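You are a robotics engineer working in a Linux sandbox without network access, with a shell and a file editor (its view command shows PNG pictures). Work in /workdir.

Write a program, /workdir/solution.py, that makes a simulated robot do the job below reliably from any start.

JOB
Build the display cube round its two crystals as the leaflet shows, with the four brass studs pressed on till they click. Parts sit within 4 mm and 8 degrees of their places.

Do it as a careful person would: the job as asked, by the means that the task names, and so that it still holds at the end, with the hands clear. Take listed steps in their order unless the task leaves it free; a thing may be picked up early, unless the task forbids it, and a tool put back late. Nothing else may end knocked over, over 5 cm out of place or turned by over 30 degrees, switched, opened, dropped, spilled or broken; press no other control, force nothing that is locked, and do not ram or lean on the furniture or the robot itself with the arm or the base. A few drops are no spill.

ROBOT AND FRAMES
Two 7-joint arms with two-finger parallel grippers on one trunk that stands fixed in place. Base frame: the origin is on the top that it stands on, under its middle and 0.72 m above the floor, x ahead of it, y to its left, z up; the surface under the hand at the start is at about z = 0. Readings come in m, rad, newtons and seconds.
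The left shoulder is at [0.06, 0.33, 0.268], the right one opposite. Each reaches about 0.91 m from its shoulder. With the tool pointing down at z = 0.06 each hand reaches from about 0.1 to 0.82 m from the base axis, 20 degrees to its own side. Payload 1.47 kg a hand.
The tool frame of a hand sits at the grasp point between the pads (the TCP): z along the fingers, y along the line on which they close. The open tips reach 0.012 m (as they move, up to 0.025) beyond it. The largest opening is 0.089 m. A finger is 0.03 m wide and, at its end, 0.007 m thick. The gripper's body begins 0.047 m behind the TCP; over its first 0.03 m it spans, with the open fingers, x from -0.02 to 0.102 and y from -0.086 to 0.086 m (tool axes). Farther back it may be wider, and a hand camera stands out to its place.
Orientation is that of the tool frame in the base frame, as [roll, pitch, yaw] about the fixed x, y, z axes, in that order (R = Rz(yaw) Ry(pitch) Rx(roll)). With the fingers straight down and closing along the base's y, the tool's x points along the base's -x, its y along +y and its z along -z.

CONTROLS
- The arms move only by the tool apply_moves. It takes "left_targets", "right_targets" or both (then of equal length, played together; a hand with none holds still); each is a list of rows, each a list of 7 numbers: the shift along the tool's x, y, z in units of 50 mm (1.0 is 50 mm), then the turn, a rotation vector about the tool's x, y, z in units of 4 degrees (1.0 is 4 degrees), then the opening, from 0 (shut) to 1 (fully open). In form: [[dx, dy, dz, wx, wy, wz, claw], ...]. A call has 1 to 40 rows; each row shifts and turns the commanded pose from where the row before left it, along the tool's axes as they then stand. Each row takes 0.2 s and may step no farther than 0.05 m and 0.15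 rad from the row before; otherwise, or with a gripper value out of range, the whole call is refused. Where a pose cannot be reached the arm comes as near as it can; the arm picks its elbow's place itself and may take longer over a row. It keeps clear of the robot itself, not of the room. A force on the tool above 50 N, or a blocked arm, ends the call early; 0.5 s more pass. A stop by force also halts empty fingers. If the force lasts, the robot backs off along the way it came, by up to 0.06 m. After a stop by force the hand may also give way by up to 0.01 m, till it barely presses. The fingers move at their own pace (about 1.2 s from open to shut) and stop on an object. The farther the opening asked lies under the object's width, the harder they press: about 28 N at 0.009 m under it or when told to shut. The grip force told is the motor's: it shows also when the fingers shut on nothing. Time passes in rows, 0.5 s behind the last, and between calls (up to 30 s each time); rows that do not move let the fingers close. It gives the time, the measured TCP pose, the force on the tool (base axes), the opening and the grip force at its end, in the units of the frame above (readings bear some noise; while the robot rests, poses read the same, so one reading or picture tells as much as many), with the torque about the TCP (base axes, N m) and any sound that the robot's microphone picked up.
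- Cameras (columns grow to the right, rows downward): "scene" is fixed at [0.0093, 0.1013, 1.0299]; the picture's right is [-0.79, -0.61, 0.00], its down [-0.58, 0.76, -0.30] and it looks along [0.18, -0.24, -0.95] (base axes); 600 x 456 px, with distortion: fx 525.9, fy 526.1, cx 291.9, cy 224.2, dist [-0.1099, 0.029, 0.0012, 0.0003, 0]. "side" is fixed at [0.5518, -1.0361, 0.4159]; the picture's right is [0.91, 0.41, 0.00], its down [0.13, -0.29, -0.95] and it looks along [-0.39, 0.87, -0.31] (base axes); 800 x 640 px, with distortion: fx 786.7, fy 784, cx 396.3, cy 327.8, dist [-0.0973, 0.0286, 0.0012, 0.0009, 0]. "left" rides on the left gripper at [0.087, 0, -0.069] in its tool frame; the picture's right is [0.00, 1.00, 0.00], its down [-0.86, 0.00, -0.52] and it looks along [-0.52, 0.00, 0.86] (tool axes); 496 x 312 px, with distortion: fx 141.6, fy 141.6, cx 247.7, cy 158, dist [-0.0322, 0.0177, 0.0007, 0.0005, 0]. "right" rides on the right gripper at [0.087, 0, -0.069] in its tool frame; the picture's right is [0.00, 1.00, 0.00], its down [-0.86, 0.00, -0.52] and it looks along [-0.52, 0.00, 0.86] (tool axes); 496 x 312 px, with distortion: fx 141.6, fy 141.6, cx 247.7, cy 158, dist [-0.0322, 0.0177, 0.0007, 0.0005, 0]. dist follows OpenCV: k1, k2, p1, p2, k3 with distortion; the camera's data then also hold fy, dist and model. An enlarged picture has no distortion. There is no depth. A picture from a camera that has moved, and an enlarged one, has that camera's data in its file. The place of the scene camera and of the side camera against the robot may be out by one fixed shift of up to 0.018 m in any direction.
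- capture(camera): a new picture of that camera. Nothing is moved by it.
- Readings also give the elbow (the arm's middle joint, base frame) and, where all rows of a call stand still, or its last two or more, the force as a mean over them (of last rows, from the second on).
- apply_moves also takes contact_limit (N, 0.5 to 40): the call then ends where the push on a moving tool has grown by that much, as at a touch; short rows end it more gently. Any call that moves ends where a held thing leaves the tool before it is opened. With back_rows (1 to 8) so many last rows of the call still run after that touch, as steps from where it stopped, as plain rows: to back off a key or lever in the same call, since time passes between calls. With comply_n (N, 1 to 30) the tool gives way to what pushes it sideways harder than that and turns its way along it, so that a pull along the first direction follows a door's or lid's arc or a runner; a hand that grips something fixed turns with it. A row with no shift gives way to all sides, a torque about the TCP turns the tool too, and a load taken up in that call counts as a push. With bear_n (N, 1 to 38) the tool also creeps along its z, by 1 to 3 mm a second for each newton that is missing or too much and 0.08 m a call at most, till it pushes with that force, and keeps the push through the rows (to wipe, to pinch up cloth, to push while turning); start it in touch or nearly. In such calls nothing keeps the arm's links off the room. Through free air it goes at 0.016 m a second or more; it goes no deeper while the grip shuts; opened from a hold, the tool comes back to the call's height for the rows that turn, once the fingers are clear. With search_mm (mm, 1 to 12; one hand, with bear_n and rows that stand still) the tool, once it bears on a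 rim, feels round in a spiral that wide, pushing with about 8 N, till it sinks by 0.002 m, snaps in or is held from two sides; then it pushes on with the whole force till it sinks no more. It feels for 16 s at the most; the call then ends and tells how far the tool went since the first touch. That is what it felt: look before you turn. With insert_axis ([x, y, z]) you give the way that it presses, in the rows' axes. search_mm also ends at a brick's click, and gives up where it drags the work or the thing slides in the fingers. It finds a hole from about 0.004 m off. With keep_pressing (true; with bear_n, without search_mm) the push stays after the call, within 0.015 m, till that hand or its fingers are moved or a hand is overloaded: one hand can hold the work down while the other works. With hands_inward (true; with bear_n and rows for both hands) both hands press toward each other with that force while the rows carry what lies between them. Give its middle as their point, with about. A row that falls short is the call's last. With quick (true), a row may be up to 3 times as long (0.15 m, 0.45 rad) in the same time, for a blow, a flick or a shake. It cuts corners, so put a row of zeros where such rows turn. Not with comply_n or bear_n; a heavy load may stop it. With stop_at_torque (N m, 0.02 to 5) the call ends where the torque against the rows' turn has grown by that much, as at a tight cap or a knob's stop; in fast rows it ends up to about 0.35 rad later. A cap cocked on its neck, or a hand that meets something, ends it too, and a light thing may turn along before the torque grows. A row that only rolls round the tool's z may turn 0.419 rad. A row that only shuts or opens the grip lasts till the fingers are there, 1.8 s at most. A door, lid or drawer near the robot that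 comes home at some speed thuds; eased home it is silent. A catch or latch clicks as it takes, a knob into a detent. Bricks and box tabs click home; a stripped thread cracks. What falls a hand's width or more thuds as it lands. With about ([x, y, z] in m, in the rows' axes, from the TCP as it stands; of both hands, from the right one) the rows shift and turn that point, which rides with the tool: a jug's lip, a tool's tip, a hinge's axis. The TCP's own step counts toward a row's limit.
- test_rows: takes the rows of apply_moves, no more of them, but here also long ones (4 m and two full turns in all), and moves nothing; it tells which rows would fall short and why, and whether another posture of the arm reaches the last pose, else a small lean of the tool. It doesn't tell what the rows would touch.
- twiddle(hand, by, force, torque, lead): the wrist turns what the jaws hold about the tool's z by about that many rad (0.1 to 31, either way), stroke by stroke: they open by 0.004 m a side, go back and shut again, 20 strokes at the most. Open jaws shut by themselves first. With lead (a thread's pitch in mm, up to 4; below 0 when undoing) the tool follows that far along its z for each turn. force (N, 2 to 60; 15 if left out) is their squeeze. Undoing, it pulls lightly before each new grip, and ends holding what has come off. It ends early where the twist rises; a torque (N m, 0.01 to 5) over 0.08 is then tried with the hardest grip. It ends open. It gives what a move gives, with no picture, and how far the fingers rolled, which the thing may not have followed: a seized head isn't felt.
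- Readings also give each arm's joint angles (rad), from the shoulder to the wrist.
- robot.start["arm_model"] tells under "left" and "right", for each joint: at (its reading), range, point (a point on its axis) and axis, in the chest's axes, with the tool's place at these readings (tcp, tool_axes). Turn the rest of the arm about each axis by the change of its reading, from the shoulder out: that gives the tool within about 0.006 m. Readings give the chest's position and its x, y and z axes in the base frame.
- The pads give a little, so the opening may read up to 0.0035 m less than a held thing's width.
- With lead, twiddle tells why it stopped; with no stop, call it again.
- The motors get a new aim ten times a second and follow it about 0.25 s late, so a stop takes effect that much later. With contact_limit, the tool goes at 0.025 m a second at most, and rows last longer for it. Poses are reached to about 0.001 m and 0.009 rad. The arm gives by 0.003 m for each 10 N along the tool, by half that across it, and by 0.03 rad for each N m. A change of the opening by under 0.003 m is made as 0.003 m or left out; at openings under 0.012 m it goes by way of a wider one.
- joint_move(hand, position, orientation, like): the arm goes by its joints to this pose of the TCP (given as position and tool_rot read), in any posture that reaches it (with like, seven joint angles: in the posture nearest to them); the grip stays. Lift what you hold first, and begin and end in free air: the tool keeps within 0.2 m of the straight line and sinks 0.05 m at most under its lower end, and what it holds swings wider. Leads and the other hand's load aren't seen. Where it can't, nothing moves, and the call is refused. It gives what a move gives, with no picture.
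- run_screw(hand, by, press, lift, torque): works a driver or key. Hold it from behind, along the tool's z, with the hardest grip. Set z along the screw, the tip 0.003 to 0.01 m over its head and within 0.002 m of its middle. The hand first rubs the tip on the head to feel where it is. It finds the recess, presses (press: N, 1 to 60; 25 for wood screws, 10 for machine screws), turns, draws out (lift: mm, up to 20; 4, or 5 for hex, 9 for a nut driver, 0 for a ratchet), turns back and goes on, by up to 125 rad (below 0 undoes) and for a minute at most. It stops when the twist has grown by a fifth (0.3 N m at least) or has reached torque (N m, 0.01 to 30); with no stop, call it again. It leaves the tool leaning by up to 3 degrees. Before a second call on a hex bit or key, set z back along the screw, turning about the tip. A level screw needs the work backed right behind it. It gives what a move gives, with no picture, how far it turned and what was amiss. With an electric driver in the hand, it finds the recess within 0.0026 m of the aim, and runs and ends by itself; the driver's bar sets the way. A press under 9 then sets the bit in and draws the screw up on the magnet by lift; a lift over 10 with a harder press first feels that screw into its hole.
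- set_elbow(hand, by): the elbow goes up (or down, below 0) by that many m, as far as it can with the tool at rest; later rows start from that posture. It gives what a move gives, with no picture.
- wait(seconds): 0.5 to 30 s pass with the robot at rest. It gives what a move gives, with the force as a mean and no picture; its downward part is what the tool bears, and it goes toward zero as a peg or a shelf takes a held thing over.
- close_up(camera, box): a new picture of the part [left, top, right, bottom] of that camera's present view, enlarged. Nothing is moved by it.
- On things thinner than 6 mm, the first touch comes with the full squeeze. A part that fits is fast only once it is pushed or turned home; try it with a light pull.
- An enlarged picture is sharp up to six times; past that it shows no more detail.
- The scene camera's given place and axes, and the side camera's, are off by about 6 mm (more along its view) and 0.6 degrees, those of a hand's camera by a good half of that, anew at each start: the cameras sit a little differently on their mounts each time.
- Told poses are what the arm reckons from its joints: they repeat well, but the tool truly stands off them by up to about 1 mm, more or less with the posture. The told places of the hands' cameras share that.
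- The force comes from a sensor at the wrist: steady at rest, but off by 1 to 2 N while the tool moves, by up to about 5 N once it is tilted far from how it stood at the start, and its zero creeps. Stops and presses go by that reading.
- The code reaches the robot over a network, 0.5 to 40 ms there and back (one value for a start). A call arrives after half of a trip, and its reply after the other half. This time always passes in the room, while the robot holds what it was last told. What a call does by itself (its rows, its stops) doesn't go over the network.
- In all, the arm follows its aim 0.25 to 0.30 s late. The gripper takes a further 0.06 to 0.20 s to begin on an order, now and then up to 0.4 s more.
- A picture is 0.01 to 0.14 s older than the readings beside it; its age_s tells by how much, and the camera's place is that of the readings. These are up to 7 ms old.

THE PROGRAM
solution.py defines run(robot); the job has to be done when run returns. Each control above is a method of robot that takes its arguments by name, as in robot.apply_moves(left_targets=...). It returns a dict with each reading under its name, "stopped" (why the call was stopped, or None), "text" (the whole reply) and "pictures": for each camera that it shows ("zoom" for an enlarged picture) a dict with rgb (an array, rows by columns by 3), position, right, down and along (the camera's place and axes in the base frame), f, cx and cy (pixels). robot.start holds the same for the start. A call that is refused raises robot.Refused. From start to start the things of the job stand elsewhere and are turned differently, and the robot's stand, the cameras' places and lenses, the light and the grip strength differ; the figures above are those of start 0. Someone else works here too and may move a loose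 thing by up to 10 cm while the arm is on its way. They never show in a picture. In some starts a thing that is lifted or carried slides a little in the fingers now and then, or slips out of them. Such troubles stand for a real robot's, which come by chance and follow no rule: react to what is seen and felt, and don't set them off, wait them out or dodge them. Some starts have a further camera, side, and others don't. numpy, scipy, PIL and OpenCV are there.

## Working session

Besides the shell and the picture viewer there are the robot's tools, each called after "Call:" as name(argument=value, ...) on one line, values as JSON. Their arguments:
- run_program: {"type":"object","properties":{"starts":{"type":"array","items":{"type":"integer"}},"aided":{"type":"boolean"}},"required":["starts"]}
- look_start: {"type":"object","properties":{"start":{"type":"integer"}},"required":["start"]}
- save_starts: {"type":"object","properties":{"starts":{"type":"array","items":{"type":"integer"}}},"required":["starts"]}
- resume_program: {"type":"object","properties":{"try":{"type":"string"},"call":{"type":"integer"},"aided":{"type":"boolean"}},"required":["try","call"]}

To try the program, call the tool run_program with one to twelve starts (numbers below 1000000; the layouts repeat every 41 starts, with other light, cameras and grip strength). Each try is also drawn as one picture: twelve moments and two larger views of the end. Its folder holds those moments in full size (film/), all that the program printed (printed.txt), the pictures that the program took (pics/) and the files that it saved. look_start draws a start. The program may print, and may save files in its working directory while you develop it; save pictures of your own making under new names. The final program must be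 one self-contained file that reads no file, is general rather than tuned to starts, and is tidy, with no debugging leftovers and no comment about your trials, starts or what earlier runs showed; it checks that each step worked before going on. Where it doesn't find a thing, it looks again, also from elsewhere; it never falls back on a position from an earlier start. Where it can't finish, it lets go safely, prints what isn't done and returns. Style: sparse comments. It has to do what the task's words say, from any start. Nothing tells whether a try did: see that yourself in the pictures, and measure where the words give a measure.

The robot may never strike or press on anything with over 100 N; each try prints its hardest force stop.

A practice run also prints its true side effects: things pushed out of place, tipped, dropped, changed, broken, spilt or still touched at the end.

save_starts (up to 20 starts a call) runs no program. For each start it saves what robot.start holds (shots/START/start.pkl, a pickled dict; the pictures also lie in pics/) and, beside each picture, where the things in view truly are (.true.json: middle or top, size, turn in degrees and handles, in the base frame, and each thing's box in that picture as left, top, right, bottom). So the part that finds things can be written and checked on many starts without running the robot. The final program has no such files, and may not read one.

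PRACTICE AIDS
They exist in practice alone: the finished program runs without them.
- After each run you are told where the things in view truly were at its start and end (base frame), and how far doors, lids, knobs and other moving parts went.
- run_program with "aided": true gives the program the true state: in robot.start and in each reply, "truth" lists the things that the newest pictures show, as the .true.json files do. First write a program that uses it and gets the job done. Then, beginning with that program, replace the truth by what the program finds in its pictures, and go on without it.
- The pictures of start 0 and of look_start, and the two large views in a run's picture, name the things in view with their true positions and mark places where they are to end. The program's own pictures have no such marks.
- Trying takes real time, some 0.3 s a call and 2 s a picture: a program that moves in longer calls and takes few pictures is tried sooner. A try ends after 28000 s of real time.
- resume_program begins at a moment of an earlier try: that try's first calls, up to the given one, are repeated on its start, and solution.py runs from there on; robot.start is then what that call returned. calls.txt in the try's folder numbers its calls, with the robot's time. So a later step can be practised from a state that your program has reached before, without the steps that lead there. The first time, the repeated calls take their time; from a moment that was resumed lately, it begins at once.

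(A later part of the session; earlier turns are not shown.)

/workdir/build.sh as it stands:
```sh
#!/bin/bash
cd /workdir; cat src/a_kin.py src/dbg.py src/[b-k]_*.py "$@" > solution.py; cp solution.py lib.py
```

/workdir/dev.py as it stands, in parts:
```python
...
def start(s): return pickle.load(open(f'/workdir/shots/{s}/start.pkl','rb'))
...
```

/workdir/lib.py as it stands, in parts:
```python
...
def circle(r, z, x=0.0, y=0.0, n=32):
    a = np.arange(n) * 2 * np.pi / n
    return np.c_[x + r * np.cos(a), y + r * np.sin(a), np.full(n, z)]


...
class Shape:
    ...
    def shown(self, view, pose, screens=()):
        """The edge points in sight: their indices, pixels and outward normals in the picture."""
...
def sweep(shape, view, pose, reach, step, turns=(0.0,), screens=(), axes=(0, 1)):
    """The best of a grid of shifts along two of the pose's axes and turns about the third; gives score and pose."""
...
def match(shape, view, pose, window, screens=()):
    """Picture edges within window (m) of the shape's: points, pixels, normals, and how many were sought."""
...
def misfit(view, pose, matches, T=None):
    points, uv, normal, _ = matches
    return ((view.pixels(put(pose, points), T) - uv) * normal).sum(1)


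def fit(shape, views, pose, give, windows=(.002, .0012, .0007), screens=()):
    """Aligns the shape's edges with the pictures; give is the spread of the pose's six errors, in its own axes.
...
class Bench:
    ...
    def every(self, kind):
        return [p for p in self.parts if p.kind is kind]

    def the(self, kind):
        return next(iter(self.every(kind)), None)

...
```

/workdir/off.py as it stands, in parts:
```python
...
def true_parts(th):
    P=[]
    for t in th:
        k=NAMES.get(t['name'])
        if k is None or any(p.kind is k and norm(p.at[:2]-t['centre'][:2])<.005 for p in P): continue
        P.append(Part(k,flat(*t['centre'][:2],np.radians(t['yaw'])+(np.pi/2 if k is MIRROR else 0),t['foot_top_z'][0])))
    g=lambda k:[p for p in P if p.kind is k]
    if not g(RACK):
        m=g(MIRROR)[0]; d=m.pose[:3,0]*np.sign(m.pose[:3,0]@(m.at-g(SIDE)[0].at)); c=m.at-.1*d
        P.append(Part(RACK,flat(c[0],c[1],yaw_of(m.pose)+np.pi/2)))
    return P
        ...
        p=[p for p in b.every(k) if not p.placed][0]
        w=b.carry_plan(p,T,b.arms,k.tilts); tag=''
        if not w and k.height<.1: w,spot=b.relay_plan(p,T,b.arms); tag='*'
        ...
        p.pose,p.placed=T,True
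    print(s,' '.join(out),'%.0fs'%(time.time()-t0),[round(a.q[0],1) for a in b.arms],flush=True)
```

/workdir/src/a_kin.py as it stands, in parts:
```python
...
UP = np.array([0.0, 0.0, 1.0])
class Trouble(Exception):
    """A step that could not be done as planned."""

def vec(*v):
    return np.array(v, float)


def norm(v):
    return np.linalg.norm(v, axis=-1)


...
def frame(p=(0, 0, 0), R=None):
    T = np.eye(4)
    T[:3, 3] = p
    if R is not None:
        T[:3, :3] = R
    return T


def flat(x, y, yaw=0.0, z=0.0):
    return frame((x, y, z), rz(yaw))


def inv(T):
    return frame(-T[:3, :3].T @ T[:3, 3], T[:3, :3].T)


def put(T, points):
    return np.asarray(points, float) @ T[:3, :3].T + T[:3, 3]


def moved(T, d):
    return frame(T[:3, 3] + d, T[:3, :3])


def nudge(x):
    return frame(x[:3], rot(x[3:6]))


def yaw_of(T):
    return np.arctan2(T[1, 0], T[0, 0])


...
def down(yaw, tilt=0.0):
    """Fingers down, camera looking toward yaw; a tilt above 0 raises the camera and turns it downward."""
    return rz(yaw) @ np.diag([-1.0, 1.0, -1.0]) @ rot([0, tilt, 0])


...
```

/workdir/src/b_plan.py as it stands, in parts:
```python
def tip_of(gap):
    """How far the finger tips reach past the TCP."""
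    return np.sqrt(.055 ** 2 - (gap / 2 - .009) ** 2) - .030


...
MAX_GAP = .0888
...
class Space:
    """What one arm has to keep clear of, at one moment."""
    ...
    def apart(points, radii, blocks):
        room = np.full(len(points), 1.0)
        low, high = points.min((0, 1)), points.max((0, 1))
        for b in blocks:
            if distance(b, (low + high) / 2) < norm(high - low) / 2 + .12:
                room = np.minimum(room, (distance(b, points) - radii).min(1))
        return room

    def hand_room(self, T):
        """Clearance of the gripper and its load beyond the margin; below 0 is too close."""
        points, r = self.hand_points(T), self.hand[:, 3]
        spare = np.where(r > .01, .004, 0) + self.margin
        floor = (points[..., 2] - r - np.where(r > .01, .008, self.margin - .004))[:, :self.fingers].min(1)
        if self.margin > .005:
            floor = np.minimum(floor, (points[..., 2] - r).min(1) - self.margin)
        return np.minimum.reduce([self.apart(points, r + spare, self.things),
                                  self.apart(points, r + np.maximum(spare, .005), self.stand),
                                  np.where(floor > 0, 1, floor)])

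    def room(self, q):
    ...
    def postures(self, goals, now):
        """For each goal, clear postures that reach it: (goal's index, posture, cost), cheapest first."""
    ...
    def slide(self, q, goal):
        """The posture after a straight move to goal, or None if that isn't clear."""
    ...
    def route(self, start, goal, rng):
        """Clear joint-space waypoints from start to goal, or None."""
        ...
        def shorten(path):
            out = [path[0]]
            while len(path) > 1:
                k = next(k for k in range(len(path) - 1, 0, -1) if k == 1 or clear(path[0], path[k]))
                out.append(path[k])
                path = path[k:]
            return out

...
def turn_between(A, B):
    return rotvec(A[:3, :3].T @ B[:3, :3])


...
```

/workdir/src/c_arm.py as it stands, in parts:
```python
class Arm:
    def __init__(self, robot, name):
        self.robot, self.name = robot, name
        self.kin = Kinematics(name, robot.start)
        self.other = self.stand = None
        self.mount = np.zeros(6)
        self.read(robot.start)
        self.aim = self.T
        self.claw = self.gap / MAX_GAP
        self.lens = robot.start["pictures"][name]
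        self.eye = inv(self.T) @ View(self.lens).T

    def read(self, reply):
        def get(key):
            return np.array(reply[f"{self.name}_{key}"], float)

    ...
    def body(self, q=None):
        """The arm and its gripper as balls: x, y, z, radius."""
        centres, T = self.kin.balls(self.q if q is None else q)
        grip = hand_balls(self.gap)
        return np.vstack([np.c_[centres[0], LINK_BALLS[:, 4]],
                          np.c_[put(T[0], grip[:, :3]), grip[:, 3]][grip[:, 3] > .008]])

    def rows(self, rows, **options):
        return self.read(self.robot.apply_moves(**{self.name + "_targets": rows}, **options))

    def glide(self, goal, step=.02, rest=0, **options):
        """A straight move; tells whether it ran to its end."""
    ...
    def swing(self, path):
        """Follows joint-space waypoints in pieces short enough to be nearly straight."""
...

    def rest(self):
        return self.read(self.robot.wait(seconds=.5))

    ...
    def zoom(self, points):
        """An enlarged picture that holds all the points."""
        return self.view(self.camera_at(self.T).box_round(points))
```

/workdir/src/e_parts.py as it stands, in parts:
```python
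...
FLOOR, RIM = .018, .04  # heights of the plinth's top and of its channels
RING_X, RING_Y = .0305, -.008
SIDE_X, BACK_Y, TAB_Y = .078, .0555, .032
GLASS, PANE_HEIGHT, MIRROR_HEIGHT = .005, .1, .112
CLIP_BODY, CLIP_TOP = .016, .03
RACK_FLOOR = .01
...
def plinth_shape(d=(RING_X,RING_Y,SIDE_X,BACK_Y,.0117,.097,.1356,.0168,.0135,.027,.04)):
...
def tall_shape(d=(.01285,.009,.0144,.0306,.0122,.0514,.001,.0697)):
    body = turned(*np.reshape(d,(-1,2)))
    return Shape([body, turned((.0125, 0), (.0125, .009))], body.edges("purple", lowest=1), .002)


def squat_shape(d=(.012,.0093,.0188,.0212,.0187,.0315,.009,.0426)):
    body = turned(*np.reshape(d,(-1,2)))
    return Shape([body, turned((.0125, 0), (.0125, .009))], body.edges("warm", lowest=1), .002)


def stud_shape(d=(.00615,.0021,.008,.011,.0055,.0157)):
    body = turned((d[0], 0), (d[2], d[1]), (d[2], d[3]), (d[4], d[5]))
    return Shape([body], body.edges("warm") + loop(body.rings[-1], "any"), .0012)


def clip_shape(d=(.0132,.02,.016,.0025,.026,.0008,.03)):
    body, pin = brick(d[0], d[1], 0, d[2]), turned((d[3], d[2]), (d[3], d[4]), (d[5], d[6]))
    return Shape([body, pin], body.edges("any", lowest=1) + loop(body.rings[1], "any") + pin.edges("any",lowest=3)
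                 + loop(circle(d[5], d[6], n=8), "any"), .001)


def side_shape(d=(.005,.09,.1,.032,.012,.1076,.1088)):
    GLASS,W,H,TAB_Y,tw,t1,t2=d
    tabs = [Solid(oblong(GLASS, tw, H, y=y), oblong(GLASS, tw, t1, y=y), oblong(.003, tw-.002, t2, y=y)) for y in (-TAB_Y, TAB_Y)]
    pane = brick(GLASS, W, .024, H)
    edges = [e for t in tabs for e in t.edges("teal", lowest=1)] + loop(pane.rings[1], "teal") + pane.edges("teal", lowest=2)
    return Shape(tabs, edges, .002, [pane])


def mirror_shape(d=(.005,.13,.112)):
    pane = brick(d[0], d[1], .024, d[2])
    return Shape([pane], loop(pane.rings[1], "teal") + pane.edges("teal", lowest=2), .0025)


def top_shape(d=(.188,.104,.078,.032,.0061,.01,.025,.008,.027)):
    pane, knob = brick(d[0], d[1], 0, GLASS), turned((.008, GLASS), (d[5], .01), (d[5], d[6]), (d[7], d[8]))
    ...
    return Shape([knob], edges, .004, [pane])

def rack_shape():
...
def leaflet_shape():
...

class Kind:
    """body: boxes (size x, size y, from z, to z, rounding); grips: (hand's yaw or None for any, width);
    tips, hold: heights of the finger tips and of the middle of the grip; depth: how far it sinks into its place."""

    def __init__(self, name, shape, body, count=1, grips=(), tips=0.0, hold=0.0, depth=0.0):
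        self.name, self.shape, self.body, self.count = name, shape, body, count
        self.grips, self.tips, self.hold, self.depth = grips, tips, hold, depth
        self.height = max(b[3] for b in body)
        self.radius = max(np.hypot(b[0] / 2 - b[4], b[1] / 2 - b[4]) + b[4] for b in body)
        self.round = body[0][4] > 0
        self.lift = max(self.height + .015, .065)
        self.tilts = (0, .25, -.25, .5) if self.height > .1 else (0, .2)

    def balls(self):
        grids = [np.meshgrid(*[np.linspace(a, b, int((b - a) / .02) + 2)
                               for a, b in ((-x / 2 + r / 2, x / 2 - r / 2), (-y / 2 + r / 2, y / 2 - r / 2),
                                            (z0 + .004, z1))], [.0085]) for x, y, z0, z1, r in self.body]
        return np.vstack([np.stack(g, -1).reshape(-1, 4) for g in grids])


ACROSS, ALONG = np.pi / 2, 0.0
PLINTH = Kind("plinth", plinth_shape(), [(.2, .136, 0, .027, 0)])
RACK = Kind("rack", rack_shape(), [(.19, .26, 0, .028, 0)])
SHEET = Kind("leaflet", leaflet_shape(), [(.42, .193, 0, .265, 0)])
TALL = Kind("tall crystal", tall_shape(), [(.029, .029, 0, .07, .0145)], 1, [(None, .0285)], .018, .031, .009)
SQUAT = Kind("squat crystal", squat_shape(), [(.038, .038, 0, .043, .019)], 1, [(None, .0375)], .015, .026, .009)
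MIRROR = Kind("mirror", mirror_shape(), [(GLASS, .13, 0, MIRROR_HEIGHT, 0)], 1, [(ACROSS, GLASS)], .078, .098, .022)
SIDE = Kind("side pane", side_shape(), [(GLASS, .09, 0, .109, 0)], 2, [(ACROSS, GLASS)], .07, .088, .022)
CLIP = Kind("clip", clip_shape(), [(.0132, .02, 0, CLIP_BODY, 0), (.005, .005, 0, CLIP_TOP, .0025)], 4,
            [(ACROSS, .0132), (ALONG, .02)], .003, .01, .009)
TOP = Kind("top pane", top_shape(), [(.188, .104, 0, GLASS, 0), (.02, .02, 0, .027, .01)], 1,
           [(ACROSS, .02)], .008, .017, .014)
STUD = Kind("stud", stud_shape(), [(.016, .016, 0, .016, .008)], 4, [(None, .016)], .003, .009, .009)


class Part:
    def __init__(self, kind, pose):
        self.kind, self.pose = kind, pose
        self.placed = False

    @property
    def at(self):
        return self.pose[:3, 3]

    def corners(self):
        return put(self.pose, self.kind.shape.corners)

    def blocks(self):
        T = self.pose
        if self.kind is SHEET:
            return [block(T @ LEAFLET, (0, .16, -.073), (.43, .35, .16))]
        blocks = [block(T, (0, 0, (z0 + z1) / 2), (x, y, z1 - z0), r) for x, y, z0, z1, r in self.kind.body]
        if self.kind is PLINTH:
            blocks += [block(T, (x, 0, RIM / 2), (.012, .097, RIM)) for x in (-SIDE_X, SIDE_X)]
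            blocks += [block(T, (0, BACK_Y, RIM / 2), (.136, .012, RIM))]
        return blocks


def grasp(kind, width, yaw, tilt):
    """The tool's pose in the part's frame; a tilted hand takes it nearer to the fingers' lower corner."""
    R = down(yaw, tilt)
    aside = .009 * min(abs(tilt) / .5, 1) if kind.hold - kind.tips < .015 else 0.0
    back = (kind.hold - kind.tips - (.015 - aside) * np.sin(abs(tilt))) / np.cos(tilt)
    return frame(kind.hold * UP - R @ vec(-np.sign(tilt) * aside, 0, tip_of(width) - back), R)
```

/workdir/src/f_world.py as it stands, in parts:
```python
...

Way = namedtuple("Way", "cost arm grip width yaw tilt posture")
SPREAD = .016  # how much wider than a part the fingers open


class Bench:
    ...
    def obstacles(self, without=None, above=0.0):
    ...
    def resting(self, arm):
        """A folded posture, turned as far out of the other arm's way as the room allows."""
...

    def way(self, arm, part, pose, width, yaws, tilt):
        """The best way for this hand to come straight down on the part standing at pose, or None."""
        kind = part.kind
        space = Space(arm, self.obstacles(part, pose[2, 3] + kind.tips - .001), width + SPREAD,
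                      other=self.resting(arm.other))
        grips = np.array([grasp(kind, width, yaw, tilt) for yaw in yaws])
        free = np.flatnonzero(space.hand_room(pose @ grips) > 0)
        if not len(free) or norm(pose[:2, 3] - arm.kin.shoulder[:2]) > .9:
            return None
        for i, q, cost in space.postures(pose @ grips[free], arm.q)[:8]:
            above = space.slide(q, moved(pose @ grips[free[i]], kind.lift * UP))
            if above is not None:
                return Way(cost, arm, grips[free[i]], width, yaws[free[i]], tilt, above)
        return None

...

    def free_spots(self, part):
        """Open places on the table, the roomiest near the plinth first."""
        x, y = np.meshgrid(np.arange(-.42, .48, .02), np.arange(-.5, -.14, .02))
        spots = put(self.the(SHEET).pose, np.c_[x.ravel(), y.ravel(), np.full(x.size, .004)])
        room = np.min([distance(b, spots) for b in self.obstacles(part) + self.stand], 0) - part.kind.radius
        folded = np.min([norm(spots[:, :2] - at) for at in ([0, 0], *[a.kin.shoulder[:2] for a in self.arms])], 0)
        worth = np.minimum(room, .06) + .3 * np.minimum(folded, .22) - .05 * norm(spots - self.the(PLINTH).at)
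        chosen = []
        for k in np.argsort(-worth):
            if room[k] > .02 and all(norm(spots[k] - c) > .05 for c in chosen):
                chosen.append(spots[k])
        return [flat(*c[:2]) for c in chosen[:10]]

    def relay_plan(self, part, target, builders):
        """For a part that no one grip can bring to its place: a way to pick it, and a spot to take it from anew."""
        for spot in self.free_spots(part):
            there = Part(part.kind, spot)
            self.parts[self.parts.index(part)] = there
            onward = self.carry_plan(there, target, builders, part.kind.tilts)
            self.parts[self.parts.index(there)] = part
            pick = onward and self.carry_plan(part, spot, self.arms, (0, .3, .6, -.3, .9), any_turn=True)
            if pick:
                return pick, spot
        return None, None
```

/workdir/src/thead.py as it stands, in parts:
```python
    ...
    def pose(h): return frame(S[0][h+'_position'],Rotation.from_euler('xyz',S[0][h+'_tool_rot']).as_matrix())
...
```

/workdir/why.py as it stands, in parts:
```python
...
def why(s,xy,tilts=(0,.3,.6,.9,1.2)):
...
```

```bash
cd /workdir && python3 - <<'E'
p='/workdir/src/e_parts.py'; s=open(p).read()
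a=s.index('class Kind:'); b=s.index('class Part:')
s=s[:a]+'''class Kind:
    """body: boxes as size x, size y, from z, to z, rounding; depth: how far the part sinks into its place."""

    def __init__(self, name, shape, body, count=1, depth=0.0, grips=(), spare_grips=()):
        self.name, self.shape, self.body, self.count = name, shape, body, count
        self.depth, self.grips, self.spare_grips = depth, grips, spare_grips
        self.height = max(b[3] for b in body)
        self.radius = max(np.hypot(b[0] / 2 - b[4], b[1] / 2 - b[4]) + b[4] for b in body)
        self.round = body[0][4] > 0
        self.upright_pane = self.height > .1 > self.radius
        self.lift = max(self.height + .015, .06)
        self.tilts = (0, .25, -.25, .5) if self.upright_pane else (0, .2, -.2)

    def balls(self):
        grids = [np.meshgrid(*[np.linspace(a, b, int((b - a) / .02) + 2)
                               for a, b in ((-x / 2 + r / 2, x / 2 - r / 2), (-y / 2 + r / 2, y / 2 - r / 2),
                                            (z0 + .004, z1))], [.0085]) for x, y, z0, z1, r in self.body]
        return np.vstack([np.stack(g, -1).reshape(-1, 4) for g in grids])


# The hand's yaw on the part (None for any), the part's width there, heights of the finger tips and the grip's middle.
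Grip = namedtuple("Grip", "yaw width tips hold")
ACROSS, ALONG = np.pi / 2, 0.0

PLINTH = Kind("plinth", plinth_shape(), [(.2, .136, 0, .027, 0)])
RACK = Kind("rack", rack_shape(), [(.19, .26, 0, .028, 0)])
SHEET = Kind("leaflet", leaflet_shape(), [(.42, .193, 0, .265, 0)])
TALL = Kind("tall crystal", tall_shape(), [(.029, .029, 0, .07, .0145)], 1, .009, [Grip(None, .0285, .016, .033)])
SQUAT = Kind("squat crystal", squat_shape(), [(.038, .038, 0, .043, .019)], 1, .009, [Grip(None, .0375, .013, .028)])
MIRROR = Kind("mirror", mirror_shape(), [(GLASS, .13, 0, MIRROR_HEIGHT, 0)], 1, .022, [Grip(ACROSS, GLASS, .076, .096)])
SIDE = Kind("side pane", side_shape(), [(GLASS, .09, 0, .109, 0)], 2, .022, [Grip(ACROSS, GLASS, .066, .086)])
CLIP = Kind("clip", clip_shape(), [(.0132, .02, 0, CLIP_BODY, 0), (.005, .005, 0, CLIP_TOP, .0025)], 4, .009,
            [Grip(ACROSS, .0132, .003, .01), Grip(ALONG, .02, .003, .01)], [Grip(None, .005, .018, .024)])
TOP = Kind("top pane", top_shape(), [(.188, .104, 0, GLASS, 0), (.02, .02, 0, .027, .01)], 1, .014,
           [Grip(ACROSS, .02, .008, .018)], [Grip(None, .02, .008, .018)])
STUD = Kind("stud", stud_shape(), [(.016, .016, 0, .016, .008)], 4, .009, [Grip(None, .016, .0025, .009)])


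'''+s[b:]
a=s.index('def grasp(')
s=s[:a]+'''def grasp(grip, yaw, tilt):
    """The tool's pose in the part's frame; a tilted hand takes a low part nearer to the fingers' lower corner."""
    R = down(yaw, tilt)
    aside = .009 * min(abs(tilt) / .5, 1) if grip.hold - grip.tips < .012 else 0.0
    back = (grip.hold - grip.tips - (.015 - aside) * np.sin(abs(tilt))) / np.cos(tilt)
    return frame(grip.hold * UP - R @ vec(-np.sign(tilt) * aside, 0, tip_of(grip.width) - back), R)
'''
open(p,'w').write(s)
p='/workdir/src/f_world.py'; s=open(p).read()
s=s.replace('''Way = namedtuple("Way", "cost arm grip width yaw tilt posture")
SPREAD = .016  # how much wider than a part the fingers open
''','''# tool: the tool in the part's frame; away: the straight way out from there; posture: the arm at that way's far end.
Way = namedtuple("Way", "cost arm grip yaw tilt tool away opening posture")
''')
a=s.index('    def way('); b=s.index('    def free_spots')
s=s[:a]+'''    def way(self, arm, part, pose, grip, yaws, tilt, tight=False):
        """The best way for this hand to come in on the part standing at pose, or None."""
        opening = grip.width + (.009 if tight else .016)
        space = Space(arm, self.obstacles(part, pose[2, 3] + grip.tips - .001), opening,
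                      margin=.0015 if tight else .004, other=self.resting(arm.other))
        tools = np.array([grasp(grip, yaw, tilt) for yaw in yaws])
        free = np.flatnonzero(space.hand_room(pose @ tools) > 0)
        if not len(free) or norm(pose[:2, 3] - arm.kin.shoulder[:2]) > .9:
            return None
        for i, q, cost in space.postures(pose @ tools[free], arm.q)[:10]:
            goal = pose @ tools[free[i]]
            slanted = [-goal[:3, 2]] if abs(tilt) > .25 and not (part.placed or part.kind.upright_pane) else []
            for direction in [UP] + slanted:
                away = part.kind.lift * direction
                outside = space.slide(q, moved(goal, away))
                if outside is not None:
                    return Way(cost, arm, grip, yaws[free[i]], tilt, tools[free[i]], away, opening, outside)
        return None

    @staticmethod
    def yaws(yaw, tight=False):
        return np.linspace(0, 2 * np.pi, 24 if tight else 12, False) if yaw is None else [yaw, yaw + np.pi]

    def carry_plan(self, part, target, arms, tight=False, relay=False):
        """The best way to pick the part such that the same grip can also set it down at target."""
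        kind, best, price = part.kind, None, np.inf
        for tilt in (0, .3, -.3, .55, .8, 1) if relay else kind.tilts:
            for arm in arms:
                for rank, grip in enumerate([*kind.grips, *(kind.spare_grips if relay else ())]):
                    extra = 2 * abs(tilt) + .5 * rank
                    pick = extra + .4 < price and self.way(arm, part, part.pose, grip, self.yaws(grip.yaw, tight),
                                                           tilt, tight)
                    if not pick or pick.cost + extra + .2 > price:
                        continue
                    place = self.way(arm, part, target, grip, self.yaws(None if relay else grip.yaw), tilt, tight)
                    if place and pick.cost + place.cost + extra < price:
                        best, price = pick, pick.cost + place.cost + extra
        return best

'''+s[b:]
a=s.index('    def relay_plan(')
s=s[:a]+'''    def relay_plan(self, part, target, builders, tight):
        """For a part that no one grip can bring to its place: a way to pick it, and a spot to take it from anew."""
        home = part.pose
        for spot in self.free_spots(part):
            part.pose = spot
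            onward = self.carry_plan(part, target, builders)
            part.pose = home
            pick = onward and self.carry_plan(part, spot, self.arms, tight, relay=True)
            if pick:
                return pick, spot
        return None, None

    def plan(self, part, target, builders):
        """A way to pick the part, and the spot where it must first be set down, if any."""
        for tight in (False, True):
            pick, spot = self.carry_plan(part, target, builders, tight), None
            if not pick and not part.kind.upright_pane:
                pick, spot = self.relay_plan(part, target, builders, tight)
            if pick:
                return pick, spot
        raise Trouble(f"no hand can take the {part.kind.name}")
'''
s=s.replace("for c in chosen[:10]]","for c in chosen[:6]]")
open(p,'w').write(s)
p='/workdir/src/b_plan.py'; s=open(p).read()
s=s.replace("""        floor = (points[..., 2] - r - np.where(r > .01, .008, self.margin - .004))[:, :self.fingers].min(1)""","""        floor = (points[..., 2] - r - np.where(r > .01, .008, 0))[:, :self.fingers].min(1)""")
s=s.replace("self.apart(points, r + np.maximum(spare, .005), self.stand)","self.apart(points, r + spare + .001, self.stand)")
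open(p,'w').write(s)
p='/workdir/off.py'; s=open(p).read()
a=s.index("        w=b.carry_plan"); c=s.index("        out.append")
s=s[:a]+"""        try: w,spot=b.plan(p,T,b.arms); tag=('' if spot is None else '*')+('!' if w.opening-w.grip.width<.01 else '')+('p' if w.grip in k.spare_grips else '')
        except Trouble: w=None
"""+s[c:]
s=s.replace(",[round(a.q[0],1) for a in b.arms]","")
open(p,'w').write(s)
E
./build.sh; export OMP_NUM_THREADS=1 OPENBLAS_NUM_THREADS=1; (python3 off.py $(seq 0 19) > /tmp/o1 2>&1 & python3 off.py $(seq 20 39) > /tmp/o2 2>&1; wait); cat /tmp/o1 /tmp/o2 | sed -E 's/ (ta|sq|mi|si|cl|to|st):[LR](-?0.2|-?0.25)?\b//g'
```

```text
0 cl:*L0.3 cl:*pR0.55 cl:*L-0.3 st:*R0.8 st:*L0.55 6s
1 sq:*R-0.3 cl:*L-0.3 st:*L-0.3 st:FAIL[0.072 0.018] 9s
2 st:*L-0.3 4s
3 st:*R0.3 st:*!R-0.3 9s
4 cl:*L0.8 st:*R0.3 6s
5 cl:*pL cl:*pL-0.3 st:*L0.8 6s
6 st:*L0.55 st:*L-0.3 5s
7 st:*L-0.3 st:*R-0.3 st:*R0.8 5s
8 cl:*L-0.3 st:*R0.55 st:*L-0.3 4s
9 cl:*L0.55 st:*L0.55 5s
10 cl:*pL cl:*R0.55 st:*!L0.8 st:*L-0.3 8s
11 cl:*R-0.3 st:*R0.55 5s
12 ta:*L0.3 si:L0.5 cl:*L cl:*L0.8 st:!L-0.2 8s
13 3s
14 st:*R-0.3 3s
15 cl:*L0.3 cl:*L0.8 cl:*L-0.3 st:*R0.8 7s
16 st:*L-0.3 5s
17 cl:*L-0.3 st:*!L0.8 8s
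18 cl:*L0.55 st:*L0.55 st:*L0.55 7s
19 cl:*L-0.3 cl:*L-0.3 5s
20 cl:*L-0.3 cl:*L0.3 st:*R0.55 st:*R0.55 6s
21 st:*R0.55 st:*R0.8 5s
22 cl:*L0.55 4s
23 ta:*R-0.3 cl:*L-0.3 cl:*pL st:*L-0.3 6s
24 cl:!L-0.2 st:*!R1 12s
25 sq:*R-0.3 cl:*L1 cl:*pL-0.3 cl:*L0.55 st:*L-0.3 7s
26 cl:*L-0.3 st:*L-0.3 st:*L-0.3 7s
27 cl:*R0.55 st:*R-0.3 st:*R0.55 6s
28 cl:*L-0.3 st:*L-0.3 6s
29 cl:*L-0.3 st:*L0.55 5s
30 cl:*L0.55 cl:*L-0.3 to:*pR 5s
31 cl:*L0.8 cl:*L-0.3 6s
32 ta:*L-0.3 cl:*pL0.3 6s
33 cl:*L-0.3 st:*L0.55 6s
34 cl:*L0.8 cl:*pL-0.3 cl:*L-0.3 cl:*L0.8 st:*L-0.3 9s
35 cl:*R-0.3 cl:*R-0.3 cl:*R0.8 7s
36 st:*R0.8 5s
37 cl:*L0.3 cl:*L st:*L-0.3 6s
38 cl:*R-0.3 cl:*pL 5s
39 cl:*pR 6s
```

```bash
cd /workdir
cat > src/dbg.py <<'E'

np.set_printoptions(precision=4,suppress=True,linewidth=170)  # DEBUG
def log(*a): print(*a)  # DEBUG
def mm(T): return '[%.1f %.1f %.1f | %.1f %.1f %.1f]'%(*(T[:3,3]*1e3),*np.degrees(Rotation.from_matrix(T[:3,:3]).as_euler('xyz')))  # DEBUG
SNAP=[0]  # DEBUG
def snap(name,view,*items):  # DEBUG
    import pickle  # DEBUG
    im=view.rgb[...,::-1].copy()  # DEBUG
    for shape,pose in items:  # DEBUG
        for p in shape.shown(view,pose)[1]: cv2.circle(im,tuple(int(x) for x in p*16),10,(0,0,255),-1,cv2.LINE_AA,4)  # DEBUG
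    SNAP[0]+=1; cv2.putText(im,'%d %s'%(SNAP[0],name),(4,14),0,.5,(0,255,255),1); cv2.imwrite('s%03d_%s.jpg'%(SNAP[0],name.replace(' ','_')),im)  # DEBUG
    d={k:v for k,v in view.__dict__.items() if k not in('cache','arm')}; d['mount']=view.arm.mount.copy() if view.arm else None; d['hand']=view.arm.name if view.arm else None; d['poses']=[p for _,p in items]  # DEBUG
    pickle.dump(d,open('s%03d.pkl'%SNAP[0],'wb'))  # DEBUG
E
cat > src/h_move.py <<'E'


# ---------------------------------------------------------------- moving about

def round_about(points, margin):
    return np.vstack([points + d for d in margin * np.vstack([np.eye(3)[:2], -np.eye(3)[:2]])])


class Mover(Bench):
    def travel(self, arm, posture):
        """Takes the arm, with what it holds, to this posture by a clear route."""
        for _ in range(4):
            load = None
            if arm.load:
                load = arm.load.part.kind.balls()
                load[:, :3] = put(arm.load.pose, load[:, :3])
            things = self.obstacles(arm.load and arm.load.part)
            path = Space(arm, things, load=load, margin=.012).route(arm.q, posture, self.rng)
            path = path or Space(arm, things, load=load, margin=.006).route(arm.q, posture, self.rng)
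            if path is None:
                break
            if arm.swing(path):
                return
            if arm.load and not arm.holding():
                raise Trouble(f"the {arm.load.part.kind.name} slipped out")
        raise Trouble(f"the {arm.name} arm finds no way")

    def make_room(self, arm):
        rest = self.resting(arm.other)
        if np.abs(arm.other.q - rest).max() > .2:
            if Space(arm.other, []).room(rest)[0] < .01:
                self.travel(arm, self.resting(arm))
            self.travel(arm.other, rest)

    def calibrate(self, arm):
        """Finds how the hand's camera sits on its mount, by looking at the plinth from several sides."""
        plinth = self.the(PLINTH)
        self.make_room(arm)
        arm.grip(MAX_GAP)
        space = Space(arm, self.obstacles(), margin=.012)
        stations = []
        for k in range(6):
            tilt, back = ((0, vec(.05, 0, .085)), (.6, vec(0, 0, .15)))[k % 2]
            turns = [down(k * np.pi / 3 + d, tilt) for d in (0, .3, -.3)]
            goals = [frame(plinth.at + (RIM + rise) * UP - R @ back, R) for rise in (0, .04) for R in turns]
            found = space.postures(goals, stations[-1] if stations else arm.q)
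            stations += [min(found, key=lambda f: f[2] + .1 * f[0])[1]] if found else []
        if len(stations) < 4:
            return False
        sights = []
        for posture in sorted(stations, key=lambda q: q[6]):
            self.travel(arm, posture)
            view = arm.zoom(round_about(plinth.corners(), .005))
            _, pose = sweep(PLINTH.shape, view, plinth.pose, .02, .002, np.radians([-4, -2, 0, 2, 4]))
            pose, quality = fit(PLINTH.shape, [view], pose, (.01, .01, .004, .01, .01, .05), (.002, .0015, .001))
            snap("cal", view, (PLINTH.shape, pose))  # DEBUG
            log("cal", arm.name, mm(pose), round(quality, 2))  # DEBUG
            if quality < .6:
                raise Lost(plinth)
            sights.append((view, match(PLINTH.shape, view, pose, .001)))
            plinth.pose = flat(*pose[:2, 3], yaw_of(pose))
        spread = vec(.004, .004, .004, .008, .008, .008, .01, .01, .001, .002, .002, .05)

        def errors(x):
            pose, mount = plinth.pose @ nudge(x[6:] * spread[6:]), nudge(x[:6] * spread[:6])
            return np.concatenate([.3 * x] + [.3 * misfit(v, pose, m, v.told @ mount) for v, m in sights])

        best = least_squares(errors, np.zeros(12), loss="soft_l1", f_scale=.5)
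        log("mount", best.x * spread * 1e3, np.median(np.abs(best.fun)) / .3, np.percentile(np.abs(best.fun), 90) / .3)  # DEBUG
        if np.percentile(np.abs(best.fun), 85) > .3 * 1.6:
            raise Lost(plinth)
        arm.mount = best.x[:6] * spread[:6]
        plinth.pose = plinth.pose @ nudge(best.x[6:] * spread[6:])
        arm.level = plinth.at[2]
        plinth.pose = flat(*plinth.at[:2], yaw_of(plinth.pose), arm.level)
        return True
E
cat > src/i_job.py <<'E'


# ---------------------------------------------------------------- the job

class Load:
    def __init__(self, part, way):
        self.part, self.way, self.pose = part, way, inv(way.tool)
        self.across = 1 if way.grip.yaw == ALONG else 0  # the part's axis along which the fingers close


class Job(Finder):
    def screens(self, arm, without=None):
        found = [(s, p.pose) for p in self.parts if p.placed and p is not without for s in p.kind.shape.solids]
        if arm.load and arm.load.part is not without:
            found += [(s, arm.T @ arm.load.pose) for s in arm.load.part.kind.shape.solids]
        return found

    def sight(self, arm, part, reach, turns=(0.0,)):
        """Measures a loose part from where the hand is; tells whether it is there."""
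        kind = part.kind
        view = arm.zoom(round_about(part.corners(), reach))
        pose = frame((*part.at[:2], arm.level + (RACK_FLOOR if kind.upright_pane else 0)), part.pose[:3, :3])
        score, pose = sweep(kind.shape, view, pose, reach, .001, turns)
        lean = .02 if kind.upright_pane else 1e-4
        pose, quality = fit(kind.shape, [view], pose, (.003, .003, .0003, 1e-4, lean, 1e-4 if kind.round else .06))
        snap("sight " + kind.name, view, (kind.shape, pose))  # DEBUG
        log("  sight", kind.name, mm(pose), "was", mm(part.pose), round(score, 2), round(quality, 2))  # DEBUG
        if quality > .45:
            part.pose = pose
        return quality > .45

    def feel_load(self, arm, view, resting=False):
        """Measures how the part sits in the fingers."""
        load = arm.load
        kind, side = load.part.kind, load.across
        give = vec(.002, .002, .0002 if resting else .001, .003, .003, .003)
        give[side], give[3 + side] = .0007, .003 if resting else .03
        pose, quality = fit(kind.shape, [view], arm.T @ load.pose, give)
        snap("load " + kind.name, view, (kind.shape, pose))  # DEBUG
        log("  load", mm(inv(load.pose) @ inv(arm.T) @ pose), round(quality, 2))  # DEBUG
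        if quality > .45:
            load.pose = inv(arm.T) @ pose
        return quality > .45

    def pick(self, part, target):
        """Takes the part up; gives the arm, and the spot where the part must first be set down, if any."""
        kind = part.kind
        for _ in range(5):
            way, spot = self.plan(part, target, self.builders)
            arm = way.arm
            log("pick", kind.name, arm.name, way.tilt, way.grip, way.opening, "relay" if spot is not None else "", arm.reply["time"])  # DEBUG
            self.make_room(arm)
            arm.grip(way.opening)
            self.travel(arm, way.posture)
            planned = part.pose
            turns = [0] if kind.round else np.radians(np.arange(-90, 90, 7.5) if kind is CLIP else [-4, -2, 0, 2, 4])
            if not self.sight(arm, part, .012, turns):
                raise Lost(part)
            if norm(planned[:3, 3] - part.at) < .003 and norm(turn_between(planned, part.pose)) < .06:
                break
        goal = part.pose @ way.tool
        arm.glide(moved(goal, way.away))
        if not arm.glide(goal, contact_limit=6):
            log("  blocked", arm.reply["stopped"], arm.force, mm(inv(goal) @ arm.T))  # DEBUG
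            arm.glide(moved(goal, way.away))
            raise Trouble(f"the fingers met something at the {kind.name}")
        arm.grip(0)
        log("  gap", arm.gap, arm.force, mm(inv(goal) @ arm.T))  # DEBUG
        arm.load = Load(part, way)
        if kind.round:
            part.pose = part.pose @ flat(0, 0, way.yaw - ACROSS)
            arm.load.pose = inv(grasp(way.grip, ACROSS, way.tilt))
        arm.load.pose = inv(arm.T) @ moved(arm.T @ arm.load.pose, (part.at - (arm.T @ arm.load.pose)[:3, 3]) * UP)
        self.feel_load(arm, arm.zoom(round_about(part.corners(), .003)), resting=True)
        arm.glide(moved(goal, way.away), step=.012)
        log("  lifted", arm.gap, arm.force, arm.reply["stopped"])  # DEBUG
        return arm, spot

    def bring(self, arm, target, any_turn=False):
        """Carries the load to above its place; gives the part's turn there and the way out."""
        load = arm.load
        grip, part = load.way.grip, load.part
        if any_turn or part.kind.round:
            yaws = self.yaws(None)
        else:
            yaws = self.yaws(grip.yaw)
        way = self.way(arm, part, target, grip, yaws, load.way.tilt) or self.way(arm, part, target, grip, yaws, load.way.tilt, True)
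        if not way:
            raise Trouble(f"the {part.kind.name} can't be brought to its place")
        self.travel(arm, way.posture)
        return flat(0, 0, way.yaw - (ACROSS if part.kind.round else load.way.yaw)), way

    def let_go(self, arm, way):
        load = arm.load
        load.part.pose = arm.T @ load.pose
        arm.grip(way.opening)
        arm.load = None
        arm.glide(moved(arm.aim, way.away), step=.012)

    def set_down(self, arm, spot):
        turn, way = self.bring(arm, spot, any_turn=True)
        part = arm.load.part
        self.feel_load(arm, arm.zoom(round_about(put(arm.T @ arm.load.pose, part.kind.shape.corners), .004)))
        goal = moved(spot, arm.level * UP) @ turn @ inv(arm.load.pose)
        arm.glide(moved(goal, .008 * UP))
        arm.glide(moved(goal, -.004 * UP), step=.002, contact_limit=3)
        log("  set down", mm(inv(goal) @ arm.T), arm.force, arm.reply["stopped"])  # DEBUG
        self.let_go(arm, way)
        part.pose = flat(*part.at[:2], yaw_of(part.pose))

    def shift_plinth(self, pose):
        plinth = self.the(PLINTH)
        change = pose @ inv(plinth.pose)
        for part in self.parts:
            if part is plinth or part.placed:
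                part.pose = change @ part.pose

    def measure(self, arm, part, view, reach=0.0):
        """Measures the plinth, or a part that is already on it."""
        kind, screens, pose = part.kind, self.screens(arm, part), part.pose
        if reach:
            _, pose = sweep(kind.shape, view, pose, reach, .001, screens=screens)
        give = {PLINTH: (.003, .003, .0004, .001, .001, .02), SIDE: (.001, .002, .0003, .001, .02, .01),
                CLIP: (.002, .002, .0003, .002, .01, .03), TOP: (.002, .002, .0003, .002, .002, .01)}.get(kind, (.002, .002, .0005, .01, .01, .01))
        pose, quality = fit(kind.shape, [view], pose, give, screens=screens)
        snap("measure " + kind.name, view, (kind.shape, pose))  # DEBUG
        log("  measure", kind.name, mm(inv(self.the(PLINTH).pose) @ pose), round(quality, 2))  # DEBUG
        if quality < .4:
            return False
        if kind is PLINTH:
            self.shift_plinth(flat(*pose[:2, 3], yaw_of(pose), pose[2, 3]))
        else:
            part.pose = pose
        return True

    def fit_in(self, arm, place):
        part, plinth = arm.load.part, self.the(PLINTH)
        kind = part.kind
        turn, way = self.bring(arm, place.pose())
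        self.measure(arm, plinth, arm.zoom(plinth.corners()), .005)
        for height in (.02, .005):
            goal = place.pose() @ turn @ inv(arm.load.pose)
            arm.glide(moved(goal, (kind.depth + height) * UP), step=.012)
            held = put(arm.T @ arm.load.pose, kind.shape.corners)
            view = arm.zoom(round_about(np.vstack([held, held - (kind.depth + height) * UP]), .03 if kind.height > .04 else .008))
            self.feel_load(arm, view)
            for support in place.supports:
                self.measure(arm, support, view, .003)
        goal = place.pose() @ turn @ inv(arm.load.pose)
        arm.glide(moved(goal, (kind.depth + .003) * UP), step=.005)
        log("  aim", mm(inv(goal) @ arm.T), arm.force)  # DEBUG
        arm.glide(moved(goal, -.003 * UP), step=.002, contact_limit=4)
        log("  down", mm(inv(goal) @ arm.T), arm.force, arm.reply["text"][-200:].replace("\n", "|"))  # DEBUG
        if kind in (STUD, CLIP):
            arm.rows([[0] * 7] * 8, bear_n=25 if kind is STUD else 6)
            arm.aim = arm.T
            log("  press", mm(inv(goal) @ arm.T), arm.force, arm.reply["text"][-300:].replace("\n", "|"))  # DEBUG
        self.let_go(arm, way)
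        part.placed = True
        self.measure(arm, part, arm.zoom(round_about(part.corners(), .01)), .003)
        log("  truth", [(t["centre"], t["yaw"], t["tilt"], t["foot_top_z"]) for t in getattr(self.robot, "last_truth", []) if norm(vec(*t["centre"][:2]) - part.at[:2]) < .01])  # DEBUG

    def install(self, kind, place):
        part = min((p for p in self.every(kind) if not p.placed), key=lambda p: norm(p.at - place.pose()[:3, 3]))
        while True:
            arm, spot = self.pick(part, place.pose())
            if spot is None:
                break
            self.set_down(arm, spot)
        self.fit_in(arm, place)
        return part

    def build(self):
        self.survey()
        self.builders = [arm for arm in self.arms if self.calibrate(arm)]
        plinth = self.the(PLINTH)
        self.install(TALL, Place([plinth], flat(-RING_X, RING_Y, 0, FLOOR)))
        self.install(SQUAT, Place([plinth], flat(RING_X, RING_Y, 0, FLOOR)))
        self.install(MIRROR, Place([plinth], flat(0, BACK_Y, np.pi / 2, FLOOR)))
        sides = [self.install(SIDE, Place([plinth], flat(x, 0, 0, FLOOR))) for x in (-SIDE_X, SIDE_X)]
        clips = [self.install(CLIP, Place([side], flat(0, y, 0, PANE_HEIGHT))) for side in sides for y in (-TAB_Y, TAB_Y)]
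        top = self.install(TOP, Place(clips, None))
        for clip in clips:
            self.install(STUD, Place([clip], flat(0, 0, 0, CLIP_BODY + GLASS)))


class Place:
    def __init__(self, supports, offset):
        self.supports, self.offset = supports, offset

    def pose(self):
        if self.offset is not None:
            T = self.supports[0].pose @ self.offset
            return flat(*T[:2, 3], yaw_of(T), T[2, 3])
        pins = np.array([put(c.pose, [0, 0, CLIP_BODY]) for c in self.supports])
        d = pins[2:].mean(0) - pins[:2].mean(0)
        return flat(*pins.mean(0)[:2], np.arctan2(d[1], d[0]), pins[:, 2].mean())


def run(robot):
    Job(robot).build()
E
cat > src/hh_find.py <<'E'


class Finder(Mover):
    def survey(self):
        NAMES={'cube plinth':PLINTH,'tall crystal':TALL,'squat crystal':SQUAT,'mirror pane':MIRROR,'side pane':SIDE,'chrome clip':CLIP,'top pane':TOP,'brass stud':STUD,'display cube leaflet':SHEET,'pane holder':RACK}
        P=self.parts; th=self.robot.start['truth']
        th=[t for v in th.values() for t in v] if isinstance(th,dict) else th
        for t in th:
            k=NAMES.get(t['name'])
            if k is None or any(p.kind is k and norm(p.at[:2]-t['centre'][:2])<.005 for p in P): continue
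            P.append(Part(k,flat(*t['centre'][:2],np.radians(t['yaw'])+(np.pi/2 if k is MIRROR else 0),t['foot_top_z'][0])))
        if not self.the(RACK):
            m=self.the(MIRROR); d=m.pose[:3,0]*np.sign(m.pose[:3,0]@(m.at-self.the(SIDE).at)); c=m.at-.1*d
            P.append(Part(RACK,flat(c[0],c[1],yaw_of(m.pose)+np.pi/2)))
        log(len(P),'parts')
        close_up=self.robot.close_up; robot=self.robot
        class Spy:
            Refused=robot.Refused; start=robot.start; last_truth=[]
            def __getattr__(s,n): return getattr(robot,n)
            def close_up(s,**k):
                r=close_up(**k); s.last_truth=r.get('truth',[]); return r
        self.robot=Spy()
        for a in self.arms: a.robot=self.robot
E
python3 - <<'E'
p='/workdir/src/c_arm.py'; s=open(p).read()
s=s.replace("        self.other = self.stand = None\n        self.mount = np.zeros(6)\n","        self.other = self.stand = self.load = None\n        self.mount, self.level = np.zeros(6), 0.0\n")
s=s.replace("""    def rest(self):""","""    def holding(self):
        return -.004 < self.gap - self.load.way.grip.width < .003 and self.gap > .0015

    def rest(self):""")
open(p,'w').write(s)
p='/workdir/src/a_kin.py'; s=open(p).read()
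s=s.replace('''def vec(*v):''','''class Lost(Trouble):
    """A thing is not where it was last seen."""

    def __init__(self, part):
        super().__init__(f"the {part.kind.name} is not where it was")
        self.part = part


def vec(*v):''')
open(p,'w').write(s)
E
export LC_ALL=C; ls src/[b-k]*_*.py; sed -i 's/src\/\[b-k\]_\*.py/$(LC_ALL=C ls src\/[b-k]*_*.py)/' build.sh; ./build.sh; python3 -c "import lib"; python3 -c "
from dev import *
s=start(0); print(s.keys())"
```

```text
src/b_plan.py
src/c_arm.py
src/d_view.py
src/e_parts.py
src/f_world.py
src/h_move.py
src/hh_find.py
src/i_job.py
dict_keys(['stopped', 'text', 'time', 'left_position', 'left_tool_rot', 'left_force', 'left_ft_torque', 'left_finger_gap', 'left_gripper_force', 'left_joint angles', 'left_elbow', 'right_position', 'right_tool_rot', 'right_force', 'right_ft_torque', 'right_finger_gap', 'right_gripper_force', 'right_joint angles', 'right_elbow', 'chest position', 'chest axes', 'pictures', 'arm_model'])
```

Call:
run_program(starts=[22], aided=true)

```text
start 22: the program crashed; ended at 377 s after 295 calls; force stops 0; side effects: none; picture: runs/010_start22/film.png
truly, at the start (base frame, m): cube plinth middle [0.243, 0.021, 0.02], turned 35.0 degrees; tall crystal middle [0.413, -0.048, 0.035], turned -99.0 degrees; squat crystal middle [0.439, 0.125, 0.022], turned -178.0 degrees; mirror pane middle [0.432, 0.292, 0.066], turned -85.0 degrees; side pane middle [0.279, 0.32, 0.065], turned -85.0 degrees; side pane middle [0.286, 0.24, 0.065], turned -85.0 degrees; chrome clip middle [0.44, 0.048, 0.015], turned 27.0 degrees; chrome clip middle [0.392, 0.067, 0.015], turned -30.0 degrees; chrome clip middle [0.239, -0.357, 0.015], turned 97.0 degrees; chrome clip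 middle [0.183, -0.336, 0.015], turned 116.0 degrees; top pane middle [0.452, -0.329, 0.014], turned 168.0 degrees; brass stud middle [0.422, -0.229, 0.008], turned 107.0 degrees; brass stud middle [0.247, -0.216, 0.008], turned -30.0 degrees; brass stud middle [0.15, -0.131, 0.008], turned 7.0 degrees; brass stud middle [0.329, -0.147, 0.008], turned 81.0 degrees; display cube leaflet middle [0.596, 0.0, 0.133], turned -90.0 degrees
truly, at the end (base frame, m): cube plinth middle [0.243, 0.021, 0.02], turned 35.0 degrees; tall crystal middle [0.218, -0.024, 0.039], turned -10.0 degrees; squat crystal middle [0.273, 0.031, 0.04], turned -175.0 degrees; mirror pane middle [0.21, 0.067, 0.074], turned -145.0 degrees; side pane middle [0.306, 0.065, 0.073], turned -145.0 degrees; side pane middle [0.178, -0.024, 0.073], turned -145.0 degrees; chrome clip middle [0.197, -0.051, 0.133], turned 35.0 degrees; chrome clip middle [0.159, 0.001, 0.133], turned 35.0 degrees; chrome clip middle [0.323, 0.038, 0.133], turned -145.0 degrees; chrome clip middle [0.198, 0.139, 0.007], turned 90.0 degrees; top pane middle [0.24, 0.021, 0.155], turned -143.0 degrees; brass stud middle [0.422, -0.229, 0.008], turned 107.0 degrees; brass stud middle [0.247, -0.216, 0.008], turned -30.0 degrees; brass stud middle [0.15, -0.131, 0.008], turned 7.0 degrees; brass stud middle [0.329, -0.147, 0.008], turned 81.0 degrees; pane holder middle [0.331, 0.284, 0.014], turned -85.0 degrees
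0001, 0.0, 1.0]]
  measure clip [78.5 -30.3 126.8 | 0.3 0.3 -177.4] 0.54
  truth [([0.321, 0.045, 0.136], -140.0, 28, [0.118, 0.154])]
pick top pane right 0 Grip(yaw=1.5707963267948966, width=0.02, tips=0.008, hold=0.018) 0.036000000000000004  262.4
  sight top pane [452.1 -329.1 -0.4 | 0.0 0.0 168.5] was [452.0 -329.0 0.0 | 0.0 0.0 168.0] 0.61 0.75
  gap 0.022 [-0.3 -0.1  2.6] [0.2 -0.6 -0.5 | 0.1 0.1 -0.0]
  load [0.2 0.0 0.1 | 0.0 -0.0 -0.0] 0.84
  lifted 0.022 [ 0.   0.  -1.1] None
  measure plinth [2.3 2.1 0.2 | 0.0 -0.0 -0.2] 0.82
  load [-0.8 -0.2 0.0 | -0.1 0.0 0.0] 0.86
  measure clip [-77.8 31.8 117.9 | 0.2 -0.1 0.5] 0.65
  measure clip [-78.2 -32.7 117.6 | 0.1 -0.1 0.1] 0.78
  measure clip [75.0 32.6 125.9 | 0.2 -0.1 179.8] 0.22
  measure clip [77.2 -34.0 126.8 | 0.3 0.3 -177.2] 0.21
  load [0.3 -0.1 -0.1 | 0.0 -0.0 0.0] 0.86
  measure clip [-78.5 31.8 117.9 | 0.2 0.1 0.3] 0.73
  measure clip [-78.6 -32.0 117.6 | 0.2 0.1 0.1] 0.79
  measure clip [78.0 37.4 125.8 | 0.2 -0.2 -179.8] 0.2
  measure clip [75.2 -34.4 126.8 | 0.3 0.4 -177.3] 0.2
  aim [0.1 -0.1 -17.0 | 0.0 0.2 -0.3] [ 0.2 -0.2 -1. ]
  down [0.3 0.3 -9.3 | -0.2 0.2 -0.1] [ 0.2 -0.2 -0.8] .0], [0.0, 1.0, 0.0], [0.0, 0.0, 1.0]]|stopped in row 8 (right hand): the force on the tool changed by as much as was asked; the commanded pose now lies on the row's line, as far along as the tool got
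  measure top pane [-3.4 1.9 147.4 | -0.2 0.2 -179.2] 0.34
  truth [([0.243, 0.021, 0.02], 35.0, 0, [0.0, 0.04]), ([0.24, 0.021, 0.155], -143.0, 5, [0.133, 0.177])]
Traceback (most recent call last):
  File "solution.py", line 1322, in run
    Job(robot).build()
    ~~~~~~~~~~~~~~~~^^
  File "solution.py", line 1305, in build
    self.install(STUD, Place([clip], flat(0, 0, 0, CLIP_BODY + GLASS)))
    ~~~~~~~~~~~~^^^^^^^^^^^^^^^^^^^^^^^^^^^^^^^^^^^^^^^^^^^^^^^^^^^^^^^
  File "solution.py", line 1287, in install
    arm, spot = self.pick(part, place.pose())
                ~~~~~~~~~^^^^^^^^^^^^^^^^^^^^
  File "solution.py", line 1170, in pick
    way, spot = self.plan(part, target, self.builders)
                ~~~~~~~~~^^^^^^^^^^^^^^^^^^^^^^^^^^^^^
  File "solution.py", line 1022, in plan
    raise Trouble(f"no hand can take the {part.kind.name}")
<run_path>.Trouble: no hand can take the stud
```

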